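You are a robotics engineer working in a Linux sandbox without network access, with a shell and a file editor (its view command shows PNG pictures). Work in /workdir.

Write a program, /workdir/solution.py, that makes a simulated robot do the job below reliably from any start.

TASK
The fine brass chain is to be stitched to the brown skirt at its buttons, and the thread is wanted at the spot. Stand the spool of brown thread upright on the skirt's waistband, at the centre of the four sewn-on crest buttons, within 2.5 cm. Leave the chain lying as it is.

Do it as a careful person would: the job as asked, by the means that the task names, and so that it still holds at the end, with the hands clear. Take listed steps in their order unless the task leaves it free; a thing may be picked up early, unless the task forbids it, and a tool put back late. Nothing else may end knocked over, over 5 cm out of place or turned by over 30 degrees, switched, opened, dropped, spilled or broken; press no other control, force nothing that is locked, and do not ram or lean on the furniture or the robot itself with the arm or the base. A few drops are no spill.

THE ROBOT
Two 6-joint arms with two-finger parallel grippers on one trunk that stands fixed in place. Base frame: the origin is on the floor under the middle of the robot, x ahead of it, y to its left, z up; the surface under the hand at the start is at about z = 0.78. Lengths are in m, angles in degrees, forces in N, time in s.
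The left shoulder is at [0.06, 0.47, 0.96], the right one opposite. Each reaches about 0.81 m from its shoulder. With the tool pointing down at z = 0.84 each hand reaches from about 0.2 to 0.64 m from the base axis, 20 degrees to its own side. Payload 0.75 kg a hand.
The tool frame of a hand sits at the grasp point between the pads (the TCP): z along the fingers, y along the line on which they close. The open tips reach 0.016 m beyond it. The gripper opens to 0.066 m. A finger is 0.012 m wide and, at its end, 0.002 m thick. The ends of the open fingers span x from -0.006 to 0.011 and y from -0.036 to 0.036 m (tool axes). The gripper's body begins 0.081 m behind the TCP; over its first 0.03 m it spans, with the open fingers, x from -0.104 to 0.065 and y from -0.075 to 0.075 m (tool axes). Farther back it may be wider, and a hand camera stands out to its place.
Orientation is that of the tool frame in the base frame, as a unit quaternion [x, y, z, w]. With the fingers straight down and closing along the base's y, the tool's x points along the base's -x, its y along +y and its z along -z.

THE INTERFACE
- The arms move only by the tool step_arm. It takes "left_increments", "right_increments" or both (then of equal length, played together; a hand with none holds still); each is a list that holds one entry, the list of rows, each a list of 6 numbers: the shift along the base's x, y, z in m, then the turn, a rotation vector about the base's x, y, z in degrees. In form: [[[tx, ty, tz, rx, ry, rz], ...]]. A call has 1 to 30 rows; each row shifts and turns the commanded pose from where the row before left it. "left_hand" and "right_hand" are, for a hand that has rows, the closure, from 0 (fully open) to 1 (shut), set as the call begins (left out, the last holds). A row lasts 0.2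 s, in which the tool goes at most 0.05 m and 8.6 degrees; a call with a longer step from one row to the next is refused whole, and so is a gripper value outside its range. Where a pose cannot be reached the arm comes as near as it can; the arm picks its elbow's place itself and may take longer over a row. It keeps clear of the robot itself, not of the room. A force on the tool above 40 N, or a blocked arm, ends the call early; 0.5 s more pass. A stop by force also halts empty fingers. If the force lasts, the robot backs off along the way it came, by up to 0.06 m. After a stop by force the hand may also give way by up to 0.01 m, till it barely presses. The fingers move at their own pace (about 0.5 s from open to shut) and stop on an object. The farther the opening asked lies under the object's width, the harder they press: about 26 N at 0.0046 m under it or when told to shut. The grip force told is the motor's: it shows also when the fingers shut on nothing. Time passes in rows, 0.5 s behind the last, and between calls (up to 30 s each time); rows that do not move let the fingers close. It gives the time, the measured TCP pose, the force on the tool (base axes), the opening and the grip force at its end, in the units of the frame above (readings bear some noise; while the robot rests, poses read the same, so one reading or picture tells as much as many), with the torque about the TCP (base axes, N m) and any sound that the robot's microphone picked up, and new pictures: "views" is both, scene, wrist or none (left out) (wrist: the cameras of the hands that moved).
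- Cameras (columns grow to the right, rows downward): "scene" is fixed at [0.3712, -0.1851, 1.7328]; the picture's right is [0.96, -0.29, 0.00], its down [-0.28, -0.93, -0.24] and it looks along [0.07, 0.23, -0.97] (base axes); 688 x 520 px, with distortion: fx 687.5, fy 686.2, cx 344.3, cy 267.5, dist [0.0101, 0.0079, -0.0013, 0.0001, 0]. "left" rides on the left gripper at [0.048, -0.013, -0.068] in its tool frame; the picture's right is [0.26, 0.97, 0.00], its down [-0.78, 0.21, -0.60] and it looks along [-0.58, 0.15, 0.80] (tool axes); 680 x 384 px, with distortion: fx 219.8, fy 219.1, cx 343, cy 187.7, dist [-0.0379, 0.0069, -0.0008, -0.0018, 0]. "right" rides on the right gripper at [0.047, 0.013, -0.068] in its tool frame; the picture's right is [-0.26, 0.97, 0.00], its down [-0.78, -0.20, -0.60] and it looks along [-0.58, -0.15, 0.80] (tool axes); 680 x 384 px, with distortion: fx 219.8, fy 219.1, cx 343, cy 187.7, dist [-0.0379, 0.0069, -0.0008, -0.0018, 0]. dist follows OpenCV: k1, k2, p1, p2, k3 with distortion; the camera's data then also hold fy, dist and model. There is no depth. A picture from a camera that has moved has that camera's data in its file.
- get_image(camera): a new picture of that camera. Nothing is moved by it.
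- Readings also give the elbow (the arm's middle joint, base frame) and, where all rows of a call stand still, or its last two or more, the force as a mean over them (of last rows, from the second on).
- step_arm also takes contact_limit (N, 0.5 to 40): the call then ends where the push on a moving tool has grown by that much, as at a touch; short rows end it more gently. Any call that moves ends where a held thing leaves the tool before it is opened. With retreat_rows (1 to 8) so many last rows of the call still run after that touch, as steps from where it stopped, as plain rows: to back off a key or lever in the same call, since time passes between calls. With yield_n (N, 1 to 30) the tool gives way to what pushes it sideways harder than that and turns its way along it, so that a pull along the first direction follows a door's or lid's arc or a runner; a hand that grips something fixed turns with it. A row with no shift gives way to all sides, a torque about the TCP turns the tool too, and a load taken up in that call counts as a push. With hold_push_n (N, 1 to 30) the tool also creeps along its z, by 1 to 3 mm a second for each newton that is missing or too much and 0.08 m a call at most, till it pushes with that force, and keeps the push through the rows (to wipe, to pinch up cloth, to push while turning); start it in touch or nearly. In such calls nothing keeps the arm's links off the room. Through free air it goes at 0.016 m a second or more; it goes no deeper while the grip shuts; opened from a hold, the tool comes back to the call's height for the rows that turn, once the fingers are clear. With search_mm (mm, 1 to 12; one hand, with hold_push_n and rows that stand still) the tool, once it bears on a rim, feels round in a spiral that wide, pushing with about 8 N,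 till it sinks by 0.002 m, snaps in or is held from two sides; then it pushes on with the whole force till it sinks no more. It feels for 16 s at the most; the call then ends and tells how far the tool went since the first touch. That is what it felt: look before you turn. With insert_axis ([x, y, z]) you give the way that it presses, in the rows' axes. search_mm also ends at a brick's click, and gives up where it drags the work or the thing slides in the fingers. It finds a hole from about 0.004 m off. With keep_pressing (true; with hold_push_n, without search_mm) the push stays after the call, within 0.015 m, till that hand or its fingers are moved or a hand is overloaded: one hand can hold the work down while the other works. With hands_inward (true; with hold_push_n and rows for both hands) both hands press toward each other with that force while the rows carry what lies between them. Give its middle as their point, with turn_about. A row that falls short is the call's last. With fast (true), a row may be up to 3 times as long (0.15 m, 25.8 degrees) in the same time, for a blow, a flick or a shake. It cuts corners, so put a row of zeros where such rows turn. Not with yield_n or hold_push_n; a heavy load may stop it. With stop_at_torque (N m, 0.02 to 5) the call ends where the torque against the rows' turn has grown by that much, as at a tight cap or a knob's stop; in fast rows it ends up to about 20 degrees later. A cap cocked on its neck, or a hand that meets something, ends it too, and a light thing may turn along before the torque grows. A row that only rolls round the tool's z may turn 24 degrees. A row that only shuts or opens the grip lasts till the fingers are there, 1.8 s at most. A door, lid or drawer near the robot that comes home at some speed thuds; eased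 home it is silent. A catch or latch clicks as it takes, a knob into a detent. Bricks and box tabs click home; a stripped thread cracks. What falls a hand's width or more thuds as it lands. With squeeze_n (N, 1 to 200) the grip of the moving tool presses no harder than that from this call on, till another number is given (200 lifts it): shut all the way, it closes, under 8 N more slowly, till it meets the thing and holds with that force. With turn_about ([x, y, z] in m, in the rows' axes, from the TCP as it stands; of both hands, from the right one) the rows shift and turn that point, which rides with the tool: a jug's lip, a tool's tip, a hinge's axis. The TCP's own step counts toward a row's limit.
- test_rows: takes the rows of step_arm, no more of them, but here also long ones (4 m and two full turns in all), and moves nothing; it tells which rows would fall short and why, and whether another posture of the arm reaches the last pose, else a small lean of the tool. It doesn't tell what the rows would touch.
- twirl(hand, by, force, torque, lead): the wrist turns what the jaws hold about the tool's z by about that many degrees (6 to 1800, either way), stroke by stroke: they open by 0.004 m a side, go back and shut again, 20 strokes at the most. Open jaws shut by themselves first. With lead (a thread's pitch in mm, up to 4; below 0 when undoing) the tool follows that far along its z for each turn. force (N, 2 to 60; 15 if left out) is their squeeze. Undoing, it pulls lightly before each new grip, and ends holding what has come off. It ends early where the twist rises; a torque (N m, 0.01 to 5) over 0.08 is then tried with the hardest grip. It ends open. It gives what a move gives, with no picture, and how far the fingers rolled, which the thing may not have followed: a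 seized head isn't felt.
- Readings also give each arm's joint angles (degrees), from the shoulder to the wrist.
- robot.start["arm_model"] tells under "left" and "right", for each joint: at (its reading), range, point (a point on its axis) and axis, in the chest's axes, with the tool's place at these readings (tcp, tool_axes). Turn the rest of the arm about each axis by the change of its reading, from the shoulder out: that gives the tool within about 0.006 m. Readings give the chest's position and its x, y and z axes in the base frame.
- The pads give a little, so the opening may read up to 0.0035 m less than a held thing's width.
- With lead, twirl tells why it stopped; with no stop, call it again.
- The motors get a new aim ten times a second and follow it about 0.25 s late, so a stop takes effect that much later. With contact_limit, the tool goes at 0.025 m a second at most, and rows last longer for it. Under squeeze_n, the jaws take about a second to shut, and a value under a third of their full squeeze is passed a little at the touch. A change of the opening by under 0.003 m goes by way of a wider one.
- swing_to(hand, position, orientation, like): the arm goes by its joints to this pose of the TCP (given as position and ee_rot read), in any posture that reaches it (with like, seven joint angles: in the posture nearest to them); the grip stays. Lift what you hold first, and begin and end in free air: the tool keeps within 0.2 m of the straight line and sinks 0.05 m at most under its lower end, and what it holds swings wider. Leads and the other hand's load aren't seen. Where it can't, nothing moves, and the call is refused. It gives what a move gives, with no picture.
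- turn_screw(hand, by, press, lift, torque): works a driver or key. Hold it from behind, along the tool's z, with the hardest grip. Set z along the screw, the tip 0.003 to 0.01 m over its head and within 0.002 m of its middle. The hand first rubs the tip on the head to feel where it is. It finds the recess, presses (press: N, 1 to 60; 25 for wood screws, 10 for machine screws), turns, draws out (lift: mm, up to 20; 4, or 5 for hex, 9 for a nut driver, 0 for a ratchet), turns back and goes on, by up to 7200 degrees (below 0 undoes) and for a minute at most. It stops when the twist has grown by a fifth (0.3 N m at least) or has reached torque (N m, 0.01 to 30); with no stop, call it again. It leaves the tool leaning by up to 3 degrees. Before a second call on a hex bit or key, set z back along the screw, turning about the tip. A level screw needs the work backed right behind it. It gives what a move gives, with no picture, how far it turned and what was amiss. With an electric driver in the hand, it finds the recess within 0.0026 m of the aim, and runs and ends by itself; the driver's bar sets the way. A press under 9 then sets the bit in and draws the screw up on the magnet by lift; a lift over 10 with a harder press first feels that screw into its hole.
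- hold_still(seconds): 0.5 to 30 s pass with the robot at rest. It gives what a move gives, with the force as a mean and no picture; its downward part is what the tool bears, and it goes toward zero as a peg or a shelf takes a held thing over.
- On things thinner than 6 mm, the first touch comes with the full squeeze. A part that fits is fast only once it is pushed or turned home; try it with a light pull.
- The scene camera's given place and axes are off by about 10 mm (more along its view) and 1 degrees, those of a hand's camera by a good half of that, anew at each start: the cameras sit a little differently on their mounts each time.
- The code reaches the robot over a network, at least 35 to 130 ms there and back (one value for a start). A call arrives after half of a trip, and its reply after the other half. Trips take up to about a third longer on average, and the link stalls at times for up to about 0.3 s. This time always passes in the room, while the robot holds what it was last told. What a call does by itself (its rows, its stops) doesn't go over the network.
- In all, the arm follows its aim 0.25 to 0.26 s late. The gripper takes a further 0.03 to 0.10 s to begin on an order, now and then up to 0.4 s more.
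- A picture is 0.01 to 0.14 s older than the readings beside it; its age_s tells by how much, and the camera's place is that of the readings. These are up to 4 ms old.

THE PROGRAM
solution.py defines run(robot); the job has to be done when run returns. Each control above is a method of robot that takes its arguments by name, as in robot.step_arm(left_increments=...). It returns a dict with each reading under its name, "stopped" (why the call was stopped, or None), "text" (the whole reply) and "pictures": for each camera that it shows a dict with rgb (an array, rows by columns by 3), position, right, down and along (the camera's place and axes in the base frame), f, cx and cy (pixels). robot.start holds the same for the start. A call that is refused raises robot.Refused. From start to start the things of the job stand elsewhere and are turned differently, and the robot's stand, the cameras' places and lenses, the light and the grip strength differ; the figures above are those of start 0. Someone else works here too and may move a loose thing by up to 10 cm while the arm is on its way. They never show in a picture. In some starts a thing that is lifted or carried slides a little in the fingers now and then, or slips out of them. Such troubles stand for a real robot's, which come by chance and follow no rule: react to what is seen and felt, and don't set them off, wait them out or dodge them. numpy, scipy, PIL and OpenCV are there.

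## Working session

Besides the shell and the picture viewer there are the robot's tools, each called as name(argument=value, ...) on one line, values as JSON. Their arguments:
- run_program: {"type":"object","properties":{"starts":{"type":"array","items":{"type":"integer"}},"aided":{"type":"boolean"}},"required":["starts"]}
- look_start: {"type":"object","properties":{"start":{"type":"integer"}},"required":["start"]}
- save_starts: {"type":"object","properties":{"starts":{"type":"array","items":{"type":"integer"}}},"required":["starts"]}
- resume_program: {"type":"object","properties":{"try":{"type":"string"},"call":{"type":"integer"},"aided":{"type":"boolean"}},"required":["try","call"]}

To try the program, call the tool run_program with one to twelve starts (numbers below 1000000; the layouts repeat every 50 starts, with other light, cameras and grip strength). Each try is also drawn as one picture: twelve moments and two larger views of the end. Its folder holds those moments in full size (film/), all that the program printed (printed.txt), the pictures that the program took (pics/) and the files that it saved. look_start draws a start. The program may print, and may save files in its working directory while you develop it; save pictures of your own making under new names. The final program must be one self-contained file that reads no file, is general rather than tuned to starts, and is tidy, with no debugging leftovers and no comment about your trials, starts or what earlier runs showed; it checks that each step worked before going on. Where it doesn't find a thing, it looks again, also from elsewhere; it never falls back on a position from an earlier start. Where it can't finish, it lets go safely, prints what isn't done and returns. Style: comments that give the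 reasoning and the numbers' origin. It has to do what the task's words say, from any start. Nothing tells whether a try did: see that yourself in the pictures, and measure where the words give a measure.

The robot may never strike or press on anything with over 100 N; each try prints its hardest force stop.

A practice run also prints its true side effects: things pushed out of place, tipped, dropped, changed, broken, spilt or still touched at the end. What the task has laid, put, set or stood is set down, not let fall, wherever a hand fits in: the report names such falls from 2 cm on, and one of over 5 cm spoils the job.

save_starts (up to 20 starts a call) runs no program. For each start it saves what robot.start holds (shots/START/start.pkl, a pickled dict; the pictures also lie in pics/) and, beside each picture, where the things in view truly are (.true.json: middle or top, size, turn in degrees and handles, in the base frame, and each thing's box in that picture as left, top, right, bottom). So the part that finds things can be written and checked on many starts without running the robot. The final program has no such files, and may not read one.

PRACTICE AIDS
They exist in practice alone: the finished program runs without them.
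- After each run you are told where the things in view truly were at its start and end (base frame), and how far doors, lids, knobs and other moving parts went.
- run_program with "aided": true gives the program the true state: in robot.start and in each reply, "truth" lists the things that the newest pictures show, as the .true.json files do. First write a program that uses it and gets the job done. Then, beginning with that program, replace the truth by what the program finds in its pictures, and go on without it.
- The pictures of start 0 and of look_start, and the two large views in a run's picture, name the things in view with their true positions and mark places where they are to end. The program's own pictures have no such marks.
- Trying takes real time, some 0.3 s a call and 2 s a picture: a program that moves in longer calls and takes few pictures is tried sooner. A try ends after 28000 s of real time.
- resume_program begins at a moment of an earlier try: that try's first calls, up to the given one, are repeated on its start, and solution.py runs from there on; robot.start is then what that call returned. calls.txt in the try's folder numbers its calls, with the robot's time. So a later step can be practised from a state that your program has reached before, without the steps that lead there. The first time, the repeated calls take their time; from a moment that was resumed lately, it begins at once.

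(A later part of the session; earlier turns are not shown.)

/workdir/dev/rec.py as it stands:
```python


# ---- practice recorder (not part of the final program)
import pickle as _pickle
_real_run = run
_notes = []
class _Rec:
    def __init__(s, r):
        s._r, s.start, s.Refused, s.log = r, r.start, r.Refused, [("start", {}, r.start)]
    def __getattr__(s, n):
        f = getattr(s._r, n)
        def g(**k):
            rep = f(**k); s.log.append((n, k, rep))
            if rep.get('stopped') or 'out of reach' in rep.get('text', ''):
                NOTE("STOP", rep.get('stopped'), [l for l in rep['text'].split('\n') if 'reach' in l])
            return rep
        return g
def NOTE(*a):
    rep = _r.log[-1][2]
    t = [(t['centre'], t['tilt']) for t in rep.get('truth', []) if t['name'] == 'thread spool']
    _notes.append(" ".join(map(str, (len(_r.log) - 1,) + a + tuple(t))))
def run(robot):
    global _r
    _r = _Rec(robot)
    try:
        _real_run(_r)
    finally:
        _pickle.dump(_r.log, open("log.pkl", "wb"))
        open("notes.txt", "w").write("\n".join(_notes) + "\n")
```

```bash
cd /workdir; ls; ls dev; cat dev/build.sh; wc -l dev/vis.py dev/act.py solution.py
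```

```text
dev
pics
runs
shots
solution.py
start0
act.py
act_v1.py
act_v2.py
bres.pkl
bres4.pkl
bset.pkl
bt.py
bt2.py
bt3.py
bt4.py
build.sh
col.py
col2.py
core.py
d17.py
d17b.py
dbg.py
downs.py
ends.py
final_v1.py
fing.py
geo.py
lag.py
lp.py
m0.png
m12.png
m6.png
mkb.py
mkscen.py
mkset.py
mont.py
mv.pkl
mv.py
nt.sh
ovb.py
ovb2.py
patch_blind.py
patch_ends.py
pics.py
rec.py
reg.py
set.pkl
shape.py
sreg.py
t1.py
t2.py
tc.py
tips.py
tl.py
trace.py
ts.py
tw.py
tw_vis.pkl
tw_vis2.pkl
vis.py
vis2.py
vis_v1.py
vis_v3.py
z.png
z2.png
z3.png
#!/bin/bash
# build.sh final | dev [scenario]
cd /workdir/dev
(cat vis.py act.py; echo; echo "def NOTE(*a): pass") > core.py
if [ "$1" = final ]; then cat vis.py act.py | grep -v '^ *NOTE(' > ../solution.py
else cat vis.py act.py rec.py > ../solution.py; [ -n "$2" ] && python mkscen.py "$2" >> ../solution.py; fi
python -c "compile(open('/workdir/solution.py').read(),'s','exec')" && wc -l ../solution.py
   545 dev/vis.py
   596 dev/act.py
  1170 solution.py
  2311 total
```

```bash
cd /workdir/dev; cat vis.py
```

```text
"""Stand the spool of thread on the skirt's waistband, amid its four crest buttons.

The fixed camera finds the spool and the buttons roughly. The hand on the skirt's side then
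steers by its own camera: first onto the spool, then, with the spool and the buttons in one
picture, onto the band, so that the errors of the arm's readings cancel.
The spool travels 3 cm above the table: clear of the cloth, and no great fall should it slip.
After every action the table is surveyed anew and the next action follows from what is seen,
which also covers a spool that was moved, has slipped or has fallen over.

Lengths are in metres and angles in degrees, in the base frame unless told otherwise.
"""
import itertools
from collections import namedtuple

import cv2
import numpy as np
from scipy.ndimage import maximum_filter
from scipy.optimize import least_squares
from scipy.spatial.transform import Rotation as Rot

UP = np.array([0.0, 0.0, 1.0])
TABLE_Z = 0.78                       # given with the robot
BAND_Z = TABLE_Z + 0.004             # cutting mat and cloth, about 2 mm each

# The things' own sizes, measured from close-up pictures. Along the spool they count from
# its middle: thread up to THREAD_HALF, bare core, then a flange from FLANGE_IN to HALF.
FLANGE_R, FLANGE_IN, HALF = 0.014, 0.0178, 0.0213
THREAD_R, THREAD_HALF, HOLE_R = 0.0123, 0.0148, 0.0024
BUTTON_R, BUTTON_Z = 0.011, BAND_Z + 0.004


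# ------------------------------------------------------------------------------- geometry

def unit(v):
    v = np.asarray(v, float)
    return v / np.maximum(np.linalg.norm(v, axis=-1, keepdims=True), 1e-15)


def level(v):
    return v * np.array([1, 1, 0])


def bearing(v):
    return np.degrees(np.arctan2(v[1], v[0]))


def toward(heading):
    """The level unit vector with this bearing."""
    return np.array([np.cos(np.radians(heading)), np.sin(np.radians(heading)), 0.0])


def wrap(angle):
    return (angle + 180) % 360 - 180


def angle_between(a, b):
    return np.degrees(np.arccos(np.clip(unit(a) @ unit(b), -1, 1)))


def rot_about(axis, angle):
    return Rot.from_rotvec(angle * axis, degrees=True)


def span(half, step):
    """Evenly spaced values from -half to +half."""
    count = int(round(half / step))
    return np.arange(-count, count + 1) * step


def grid(*ranges):
    """All combinations of the ranges' values, one to a row."""
    return np.stack(np.meshgrid(*ranges, indexing="ij"), -1).reshape(-1, len(ranges))


# ------------------------------------------------------------------------------- pictures

class View:
    """A picture with its camera. `offset` corrects the camera's given place."""

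    def __init__(self, picture, offset=np.zeros(3)):
        rgb = np.asarray(picture["rgb"], np.float32)
        self.clear = np.pad(np.ones(np.array(rgb.shape[:2]) - 8, np.float32), 4)   # less a margin
        self.axes = Rot.from_matrix([picture[k] for k in ("right", "down", "along")]).as_matrix()
        self.origin = np.array(picture["position"], float) + offset
        self.focal = np.array([picture["f"], picture.get("fy", picture["f"])])
        self.middle = np.array([picture["cx"], picture["cy"]])
        self.dist = np.array(picture.get("dist", np.zeros(5)), float)
        smooth = cv2.GaussianBlur(rgb, (0, 0), 0.6)
        # The root makes an edge in shadow count nearly as much as one in full light.
        self.tones = np.sqrt(smooth / 255)
        # Wood, cloth and thread are all reddish, so white stands out best in green and blue.
        self.white = np.sqrt(smooth[..., 1:].mean(2) / 255)
        # Brass is greener than the mean of its red and blue; the cloth and thread are not.
        # As a ratio this ignores brightness, and a colour cast only adds a constant.
        r, g, b = np.log(smooth + 8).transpose(2, 0, 1)
        self.brass = cv2.GaussianBlur(g - (r + b) / 2, (0, 0), 0.6)

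    def project(self, points):
        q = (np.asarray(points, float) - self.origin) @ self.axes.T
        depth = np.maximum(q[..., 2], 1e-4)
        x, y = np.clip(q[..., 0] / depth, -3, 3), np.clip(q[..., 1] / depth, -3, 3)
        k1, k2, p1, p2, k3 = self.dist
        r2 = x * x + y * y
        radial = 1 + r2 * (k1 + r2 * (k2 + r2 * k3))
        bent = np.stack([x * radial + 2 * p1 * x * y + p2 * (r2 + 2 * x * x),
                         y * radial + p1 * (r2 + 2 * y * y) + 2 * p2 * x * y], -1)
        return bent * self.focal + self.middle

    def rays(self, px):
        flat = ((px - self.middle) / self.focal).reshape(-1, 1, 2)
        xy = cv2.undistortPoints(flat, np.eye(3), self.dist).reshape(px.shape)
        return unit(np.concatenate([xy, np.ones(px.shape[:-1] + (1,))], -1) @ self.axes)

    def shows(self, px):
        return sample(self.clear, px) > 0.5

    def hide(self, outline):
        """Count what lies within this outline, and 3 pixels of blur, as out of view."""
        wider = outline + 3 * unit(outline - outline.mean(0))
        cv2.fillConvexPoly(self.clear, cv2.convexHull(wider.astype(np.int32)), 0)

    def scale(self, point):
        """Pixels per metre at this point."""
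        return self.focal[0] / max((point - self.origin) @ self.axes[2], 0.02)

    def normals(self, points, tangents):
        """Unit vectors in the picture across the lines with these tangents."""
        d = unit(self.project(points + 1e-4 * tangents) - self.project(points))
        return np.stack([d[:, 1], -d[:, 0]], 1)


def sample(image, px):
    """The image at any array of places. They go in rows of 512, as remap limits its sides."""
    count = px[..., 0].size
    rows = np.resize(px.astype(np.float32), (count // 512 + 1, 512, 2))
    values = cv2.remap(image, rows, None, cv2.INTER_LINEAR, borderMode=cv2.BORDER_REPLICATE)
    channels = image.shape[2:]
    return values.reshape((-1,) + channels)[:count].reshape(px.shape[:-1] + channels)


def edge_profile(image, px, normals, reach):
    """The image's change over 2 pixels, at each half pixel along each normal."""
    profile = sample(image, px[:, None] + span(reach + 1, 0.5)[:, None] * normals[:, None])
    return profile[:, 4:] - profile[:, :-4]


def nearest_edge(rise, reach):
    """Each profile's peak, near ones preferred: its shift in pixels and its height."""
    steps = span(reach + 1, 0.5)[2:-2]
    k = np.argmax(rise * np.exp(-0.5 * (steps / (1.2 * reach)) ** 2), 1).clip(1, len(steps) - 2)
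    a, b, c = (rise[np.arange(len(rise)), k + j] for j in (-1, 0, 1))
    fraction = np.clip(0.5 * (a - c) / np.minimum(a - 2 * b + c, -1e-6), -1, 1)
    return steps[k] + 0.5 * fraction, b


def find_edges(image, px, normals, reach):
    return nearest_edge(edge_profile(image, px, normals, reach), reach)


def soften(misses, scale):
    """Cauchy's loss for a least-squares fit: stray or hidden edges lose their pull."""
    return np.sign(misses) * scale * np.sqrt(np.log1p((misses / scale) ** 2))


# ----------------------------------------------------------------------------- the fingers

def finger_outline(opening):
    """Points and tangents, in tool axes, of the fingers' ends as the hand's camera sees them.

    The tips lie 16 mm beyond the TCP as given; the taper is measured from the camera's picture.
    """
    y, t = opening / 2, np.linspace(0.1, 0.9, 8)[:, None]
    corners = np.array([[0.0134, y + 0.0106, -0.004], [0.0093, y + 0.002, 0.016],
                        [0.0093, y, 0.016], [-0.0003, y, 0.016], [-0.0042, y, -0.004]])
    points, tangents = [], []
    for side in (-1, 1):
        for edge in (corners[:2], corners[2:4], corners[3:]):
            a, b = edge * [1, side, 1]
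            points.append(a + (b - a) * t)
            tangents.append(np.tile(-side * unit(b - a), (len(t), 1)))
    return np.concatenate(points), np.concatenate(tangents)


def camera_offset(view, tcp, rot, opening):
    """The shift of the camera, in tool axes, that lays the black fingers on their picture.

    With it, whatever is seen near the fingers is placed rightly relative to them. The search
    spans about three times the camera's given error of 6 mm. Also returns the share of the
    outline that fits.
    """
    points, tangents = finger_outline(opening)
    points, tangents = tcp + rot.apply(points), rot.apply(tangents)
    normals = view.normals(points, tangents)
    offsets = grid(span(0.018, 0.001), span(0.016, 0.001), span(0.02, 0.002))
    px = view.project(points - rot.apply(offsets)[:, None])
    beside, on = sample(view.white, px + 3 * normals), sample(view.white, px - 3 * normals)
    offset = offsets[np.argmax((np.minimum(beside - on, 0.2) - 0.5 * on).mean(1))]
    for reach in (5, 3, 2):
        px = view.project(points - rot.apply(offset))
        shift, rise = find_edges(view.white, px, normals, reach)

        def misfit(x):
            moved = ((view.project(points - rot.apply(x)) - px) * normals).sum(1)
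            return (moved - shift) * np.clip(rise / 0.1, 0, 1)

        offset = least_squares(misfit, offset, loss="soft_l1", f_scale=0.5, x_scale=1e-3).x
    return offset, np.mean((abs(shift) < 1.5) & (rise > 0.04))


# ------------------------------------------------------------------------------- the spool
# The spool is found by laying the outline of its model on the picture's edges. Its known size
# gives the range. An edge counts as found if it lies within a pixel and steps by 0.04 in
# `tones`, which is clear of the grain; `match` is the share of the outline so found.

Spool = namedtuple("Spool", "centre axis match")
GROUND, FLANGE, THREAD, HOLE = range(4)
LIGHTNESS = np.array([1, 2, 0, 0])   # of these four, as a rank


def stands(spool):
    return abs(spool.axis[2]) > 0.9  # within 25 degrees; at rest it either stands or lies


def lowest(spool):
    upright = min(abs(spool.axis[2]), 1.0)
    return spool.centre[2] - HALF * upright - FLANGE_R * np.sqrt(1 - upright ** 2)


def spool_axes(view, centre, axis):
    """Rows: across the line of sight, toward the camera, along the spool."""
    side = unit(np.cross(view.origin - centre, axis) + 1e-9)
    return np.array([side, np.cross(axis, side), axis])


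def parts_seen(view, centre, axis, px):
    """What each pixel would show, by casting its ray at the spool's three cylinders."""
    axes = spool_axes(view, centre, axis)
    eye, rays = axes @ (view.origin - centre), view.rays(px) @ axes.T + 1e-12
    a, b = (rays[:, :2] ** 2).sum(1), rays[:, :2] @ eye[:2]
    first = np.full(len(px), np.inf)
    for radius, low, high in ((THREAD_R, -HALF, HALF), (FLANGE_R, FLANGE_IN, HALF),
                              (FLANGE_R, -HALF, -FLANGE_IN)):
        square = b * b - a * (eye[:2] @ eye[:2] - radius ** 2)
        root = np.sqrt(np.maximum(square, 0))
        ends = (np.array([[low], [high]]) - eye[2]) / rays[:, 2]
        enter = np.maximum((-b - root) / a, ends.min(0))
        leave = np.minimum((-b + root) / a, ends.max(0))
        first = np.where((square > 0) & (enter < leave), np.minimum(first, enter), first)
    missed = np.isinf(first)
    hit = eye + rays * np.where(missed, 0, first)[:, None]
    # Only the top has a hole, and only of a standing spool is it known which end that is.
    hole = (np.hypot(hit[:, 0], hit[:, 1]) < HOLE_R) & (hit[:, 2] * axis[2] > 0.9 * HALF)
    return np.select([missed, abs(hit[:, 2]) < THREAD_HALF, hole], [GROUND, THREAD, HOLE], FLANGE)


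def spool_outline(view, centre, axis):
    """The spool's visible edges: their points (from its centre), their pixels, their normals
    toward the lighter side, and which of them part a flange from the ground."""
    axes = spool_axes(view, centre, axis)
    points, tangents = [], []
    for radius, z, count in ((FLANGE_R, HALF, 36), (FLANGE_R, FLANGE_IN, 36),
                             (THREAD_R, THREAD_HALF, 36), (HOLE_R, HALF, 12)):
        a = (np.arange(count) + 0.5) * 2 * np.pi / count
        for end in (-z, z):
            points.append(np.stack([radius * np.cos(a), radius * np.sin(a), 0 * a + end], 1))
            tangents.append(np.stack([-np.sin(a), np.cos(a), 0 * a], 1))
    off_axis = axes[1] @ (view.origin - centre)
    if off_axis > THREAD_R:          # the thread's two sides, with fewer points if foreshortened
        a = np.arcsin(THREAD_R / off_axis)
        count = max(2, int(14 * unit(view.origin - centre) @ axes[1]))
        along = np.linspace(-THREAD_HALF, THREAD_HALF, count + 2)[1:-1]
        points.append(grid(THREAD_R * np.cos(a) * np.array([-1, 1]), [THREAD_R * np.sin(a)], along))
        tangents.append(np.tile(UP, (2 * count, 1)))
    points, tangents = np.concatenate(points) @ axes, np.concatenate(tangents) @ axes
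    px, normals = view.project(centre + points), view.normals(centre + points, tangents)
    # Keep the points where the lightness changes, and then stays so for a pixel either way.
    probes = px + np.array([-1.0, -0.1, 0.1, 1.0])[:, None, None] * normals
    light = LIGHTNESS[parts_seen(view, centre, axis, probes.reshape(-1, 2))].reshape(4, -1)
    keep = (light[0] == light[1]) & (light[1] != light[2]) & (light[2] == light[3])
    normals *= np.sign(light[2] - light[1])[:, None]
    rim = light[1] + light[2] == LIGHTNESS[GROUND] + LIGHTNESS[FLANGE]
    return points[keep], px[keep], normals[keep], rim[keep]


def spool_contrast(change, rim):
    """How well changes of colour suit the spool's edges. In the hand's shadow or on the white
    mat a flange may be only paler than the ground, or even darker, which counts half."""
    lighter = change[..., 1:].mean(-1)
    paler = change[..., 2] - change[..., 0]
    return np.where(rim, np.maximum(np.maximum(lighter, paler), -0.5 * lighter), lighter)


def outline_scores(view, centres, axis):
    """A quick score, 1 at best, for a spool at each of many places. Places within some
    9 degrees of sight and 30 % of range share one outline, shifted and scaled."""
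    scores = np.full(len(centres), -1.0)
    at, away = view.project(centres), np.linalg.norm(centres - view.origin, axis=1)
    cells = np.floor(np.c_[unit(centres - view.origin) / 0.15, np.log(away) / 0.3])
    cells, shown = cells @ 64 ** np.arange(4), view.shows(at)
    for cell in np.unique(cells[shown]):
        group = np.flatnonzero(shown & (cells == cell))
        middle = centres[group].mean(0)
        _, px, normals, rim = spool_outline(view, middle, axis)
        if len(px) < 12:
            continue
        zoom = np.linalg.norm(middle - view.origin) / away[group]
        px = at[group, None] + zoom[:, None, None] * (px - view.project(middle))
        width = max(1.2, 0.0018 * view.scale(middle)) * normals   # bridges a 2 mm grid
        change = sample(view.tones, px + width) - sample(view.tones, px - width)
        scores[group] = np.clip(spool_contrast(change, rim), -0.15, 0.2).mean(1) / 0.2
    return scores


def fit_spool(view, centre, axis, tilt_sd, range_sd):
    """Draw the outline onto the edges near it. Tilt (radians) and range, which a small image
    shows poorly, keep to their first values within these deviations."""
    first_centre, first_axis, sight = centre, axis, unit(centre - view.origin)
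    wide = max(2.0, 0.0022 * view.scale(centre))
    for reach, last in ((wide, False), (wide, False), (wide / 2 + 1, False), (2, False), (2, True)):
        points, px, normals, rim = spool_outline(view, centre, axis)
        shown = view.shows(px)
        if shown.sum() < max(12, 0.7 * len(px)):
            return None
        points, px, normals, rim = points[shown], px[shown], normals[shown], rim[shown]
        change = edge_profile(view.tones, px, normals, reach)
        shift, rise = nearest_edge(spool_contrast(change, rim[:, None]), reach)
        if last:
            return Spool(centre, axis, np.mean((abs(shift) < 1) & (rise > 0.04)))
        across = spool_axes(view, centre, axis)[:2]

        def misfit(x):
            place, turn = centre + x[:3], Rot.from_rotvec(x[3:] @ across)
            moved = ((view.project(place + turn.apply(points)) - px) * normals).sum(1)
            return np.r_[soften((moved - shift) * np.clip(rise / 0.08, 0, 1), reach / 3),
                         2 * (turn.apply(axis) - first_axis) / tilt_sd,
                         2 * (place - first_centre) @ sight / range_sd]

        x = least_squares(misfit, np.zeros(5), x_scale=[1e-3] * 3 + [0.05] * 2, max_nfev=15).x
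        centre, axis = centre + x[:3], Rot.from_rotvec(x[3:] @ across).apply(axis)


def shows_hole(view, spool):
    """Whether the end that faces the camera has a dark spot in its middle."""
    end = spool.centre + HALF * spool.axis * np.sign(spool.axis @ (view.origin - spool.centre))
    disc = grid(span(0.01, 0.001), span(0.01, 0.001))
    radius = np.linalg.norm(disc, axis=1)
    px = view.project(end + disc @ spool_axes(view, spool.centre, spool.axis)[:2])
    white = sample(view.white, px)
    return white[radius < 0.004].min() < 0.85 * np.median(white[(radius > 0.005) & (radius < 0.01)])


def has_spool_colours(view, spool):
    """Light flanges about darker, reddish thread: this tells it from buttons and pliers.
    The thread is judged by its darkest third, as a lamp's glare may cover the rest."""
    px = spool_outline(view, spool.centre, spool.axis)[1]
    px = grid(*(np.linspace(low, high, 40) for low, high in zip(px.min(0), px.max(0))))
    part = parts_seen(view, spool.centre, spool.axis, px)
    flange, thread = part == FLANGE, part == THREAD
    white, brass = sample(view.white, px), sample(view.brass, px)
    light, thread_share = np.percentile(white[flange], 90), thread.sum() / (part != GROUND).sum()
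    by_the_hand = np.linalg.norm(spool.centre - view.origin) < 0.25   # so perhaps in its shadow
    if light < (0.25 if by_the_hand else 0.65):
        return False
    if thread_share > 0.15 and np.percentile(white[thread], 33) > 0.85 * light:
        return False
    if thread_share > 0.4:
        return np.percentile(brass[thread], 33) < np.median(brass[flange]) - 0.03
    return by_the_hand or shows_hole(view, spool)   # end-on, too little thread shows to judge


def find_spool(view, centres, axes, tilt_sd, range_sd, least_match, tries):
    """The best fit from the most promising of these places and axes, or None."""
    scores = np.array([outline_scores(view, centres, axis) for axis in axes])
    which, scores = scores.argmax(0), scores.max(0)
    fits = []
    while len(fits) < tries and scores.max() > 0.1:
        k = np.argmax(scores)
        fits.append(fit_spool(view, centres[k], axes[which[k]], tilt_sd, range_sd))
        scores[np.linalg.norm(centres - centres[k], axis=1) < 0.006] = -1
    fits = [f for f in fits if f and f.match >= least_match and has_spool_colours(view, f)]
    return max(fits, key=lambda f: f.match, default=None)


def spool_near(view, expected, axes, within, least_match):
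    """The spool in a hand's picture, within a box about where it is expected."""
    sight, side = unit(expected - view.origin), spool_axes(view, expected, UP)[0]
    box = grid(span(within, 0.002), span(within, 0.002), span(within, 0.005))
    centres = expected + box @ [side, np.cross(sight, side), sight]
    return find_spool(view, centres, axes, 0.1, 0.02, least_match, 20)


def table_places(step):
    """The table from the robot's stand to beyond the hands' reach."""
    return grid(np.arange(0.18, 0.85, step), np.arange(-0.55, 0.55, step), [TABLE_Z + 0.002])


def changed_places(view, earlier):
    """Places that the fixed camera shows changed, by three times an edge's least step.
    Things that have only crept along with the cloth, by up to 2 pixels (3 mm), do not count."""
    now, before = (cv2.GaussianBlur(v.tones, (0, 0), 2) for v in (view, earlier))
    change = np.min([np.linalg.norm(now - np.roll(before, creep, (0, 1)), axis=2)
                     for creep in itertools.product(range(-2, 3), repeat=2)], 0)
    places = table_places(0.002)
    px = view.project(places + FLANGE_R * UP)
    return places[view.shows(px) & (sample(cv2.dilate(change, np.ones((9, 9))), px) > 0.12)]


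def spool_on_table(view, places, tilt_sd, range_sd, least_match, lying_too=True):
    """The spool standing, or lying in any direction, on one of these places."""
    if not len(places):
        return None
    fits = [find_spool(view, places + HALF * UP, [UP], tilt_sd, range_sd, least_match, 12)]
    if lying_too:
        axes = [toward(heading) for heading in range(0, 180, 15)]
        fits.append(find_spool(view, places + FLANGE_R * UP, axes, 0.15, range_sd, least_match, 12))
    NOTE("table", len(places), [f and (f.centre.round(3), f.axis.round(2), round(f.match, 2)) for f in fits])
    return max(filter(None, fits), key=lambda f: f.match, default=None)


def barest(view, places):
    """The first place with the plainest 10 cm square about it: room for spool and fingers."""
    patch = grid(span(0.05, 0.004), span(0.05, 0.004), [0])
    tones = sample(view.tones, view.project(places[:, None] + patch))
    unlike = np.linalg.norm(tones - np.median(tones, 1, keepdims=True), axis=2)
    # Wood grain stays under 0.2. Less than 20 points, a coin's worth, is no reason to move on.
    return places[np.argmin((unlike > 0.2).sum(1) // 20)]


# ----------------------------------------------------------------------------- the buttons
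# In a hand's picture the band has the middle of its four buttons and a turn, which is mostly the
# camera's error. `rims` counts the buttons' outlines that fit, less those in view but not there.

Band = namedtuple("Band", "middle turn rims", defaults=(Rot.identity(), 0))

def button_candidates(view):
    """The 14 places on the table that look most like a brass disc, and their scores.

    In a top view at 1 mm a pixel, the disc is set against the ring around it in eight sectors.
    The two best are left out, so that a straight edge or a bit of chain scores low.
    """
    xs, ys = np.arange(0.3, 0.95, 0.001), np.arange(-0.55, 0.55, 0.001)
    plane = grid(xs, ys, [BUTTON_Z])
    px = view.project(plane).reshape(len(xs), len(ys), 2)
    brass = sample(view.brass, px)
    dx, dy = np.meshgrid(span(0.02, 0.001), span(0.02, 0.001), indexing="ij")
    radius, sector = np.hypot(dx, dy), np.floor(np.arctan2(dy, dx) / (np.pi / 4)) % 8
    disc = (radius > 0.003) & (radius < BUTTON_R - 0.001)
    ring = (radius > BUTTON_R + 0.0015) & (radius < BUTTON_R + 0.0055)

    def mean_over(mask):
        return cv2.filter2D(brass, -1, (mask / mask.sum()).astype(np.float32))

    steps = [mean_over(disc & (sector == k)) - mean_over(ring & (sector == k)) for k in range(8)]
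    score = np.where(view.shows(px), np.sort(steps, 0)[:6].mean(0), -1)
    peaks = np.flatnonzero((score == maximum_filter(score, 17)) & (score > 0.03))
    peaks = peaks[np.argsort(-score.flat[peaks])[:14]]
    return plane[peaks], score.flat[peaks]


def find_buttons(view):
    """The four sewn-on buttons, or None. Unlike the loose ones they form a rectangle: all
    equally far from their middle, 2 to 9 cm as fits a waistband, and opposite in pairs."""
    places, scores = button_candidates(view)
    best, best_score = None, 0.05    # half of what brass on this cloth gives
    for four in map(list, itertools.combinations(range(len(places)), 4)):
        middle = places[four].mean(0)
        corners = np.array(sorted(places[four] - middle, key=bearing))
        radii = np.linalg.norm(corners, axis=1)
        if (scores[four].min() > best_score and np.linalg.norm(corners[0] + corners[2]) < 0.012
                and 0.02 < radii.min() and radii.max() < min(0.09, 1.25 * radii.min())):
            best, best_score = middle + corners, scores[four].min()
    return best


def rim_points(corners, radius, count):
    """Circles of `count` points about each corner, and the way inward at each point."""
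    ring = np.array([toward(a) for a in np.arange(count) * 360 / count])
    return (corners[:, None] + radius * ring).reshape(-1, 3), np.tile(-ring, (len(corners), 1))


def brass_steps(view, corners, middles, turn):
    """For each middle: by how much it is more like brass 5 mm inside the rims than 5 mm
    outside, at eight places on each, and which of those places are in view."""
    on, beside = (view.project(middles + turn.apply(rim_points(corners, BUTTON_R + dr, 8)[0]))
                  for dr in (-0.005, 0.005))
    return sample(view.brass, on) - sample(view.brass, beside), view.shows(on)


def fit_band(view, corners, middle, turn, usual_turn, turn_sd):
    """Draw the buttons' rims onto the edges near them. The turn, which two buttons alone do
    not fix, keeps to the usual one within `turn_sd`."""
    points, inward = rim_points(corners, BUTTON_R, 24)
    for reach, last in ((10, False), (7, False), (4, False), (3, False), (3, True)):
        rims = middle + turn.apply(points)
        px = view.project(rims)
        normals = view.normals(rims, turn.apply(np.cross(UP, inward)))
        inside = view.project(rims + 0.001 * turn.apply(inward)) - px
        normals *= np.sign((normals * inside).sum(1))[:, None]
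        shift, rise = find_edges(view.brass, px, normals, reach)
        weight = np.clip(rise / 0.06, 0, 1) * view.shows(px)
        if last:
            steps, shown = brass_steps(view, corners, middle, turn)
            found = ((abs(shift) < 2) & (weight > 0.5)).sum() / 24
            return Band(middle, turn, found - (shown & (steps < 0.03)).sum() / 8)

        def misfit(x):
            tipped = Rot.from_rotvec(x[3:]) * turn
            moved = ((view.project(middle + x[:3] + tipped.apply(points)) - px) * normals).sum(1)
            return np.r_[soften((moved - shift) * weight, reach / 3),
                         2 * (tipped * usual_turn.inv()).as_rotvec(degrees=True) / turn_sd]

        x = least_squares(misfit, np.zeros(6), x_scale=[1e-3] * 3 + [0.02] * 3, max_nfev=15).x
        middle, turn = middle + x[:3], Rot.from_rotvec(x[3:]) * turn


def refind_buttons(view, buttons, expected, within, turn_within):
    """The buttons' pattern in a hand's picture, near the expected place and turn, or None.

    Steps of 5 mm and 6 degrees leave each rim between the two circles that are compared.
    A bit of chain or the pliers' tip can pass for half a rim, so the eight best places are all
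    fitted and weighed, and the best has to net more than one button could give.
    """
    corners, rough = buttons - buttons.mean(0), []
    middles = expected.middle + grid(*(span(w, 0.005) for w in (within, within, within / 2)))
    for turn in Rot.from_rotvec(grid(*[span(turn_within, 6)] * 3), degrees=True) * expected.turn:
        steps, shown = brass_steps(view, corners, middles[:, None], turn)
        scores = ((np.clip(steps, -0.1, 0.12) - 0.04) * shown).mean(1)   # bare cloth counts against
        rough.append((scores.max(), middles[np.argmax(scores)], turn))
    fits = [fit_band(view, corners, middle, turn, expected.turn, turn_within / 2)
            for _, middle, turn in sorted(rough, key=lambda place: -place[0])[:8]]
    best = max(fits, key=lambda fit: fit.rims)
    NOTE("buttons", round(best.rims, 2), best.middle.round(4), best.turn.as_rotvec(degrees=True).round(1))
    return best if best.rims > 1.2 else None


def standing_spot(view, buttons):
    """Where to aim, from the buttons' middle. The cloth has a pucker just beside the middle,
    toward the waist; 8 mm the other way, a third of what is allowed, the spool stands flat.
    That way the reddish cloth goes on, while past the waist lies the mat."""
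    middle = buttons.mean(0)
    across = unit(level(np.linalg.svd(buttons - middle)[2][1]))
    strip = grid(np.arange(0.08, 0.14, 0.004), span(0.03, 0.004)) @ [across, np.cross(UP, across)]
    beyond, before = (np.median(sample(view.brass, view.project(middle + way * strip)))
                      for way in (1, -1))
    return np.sign(before - beyond) * 0.008 * across
```

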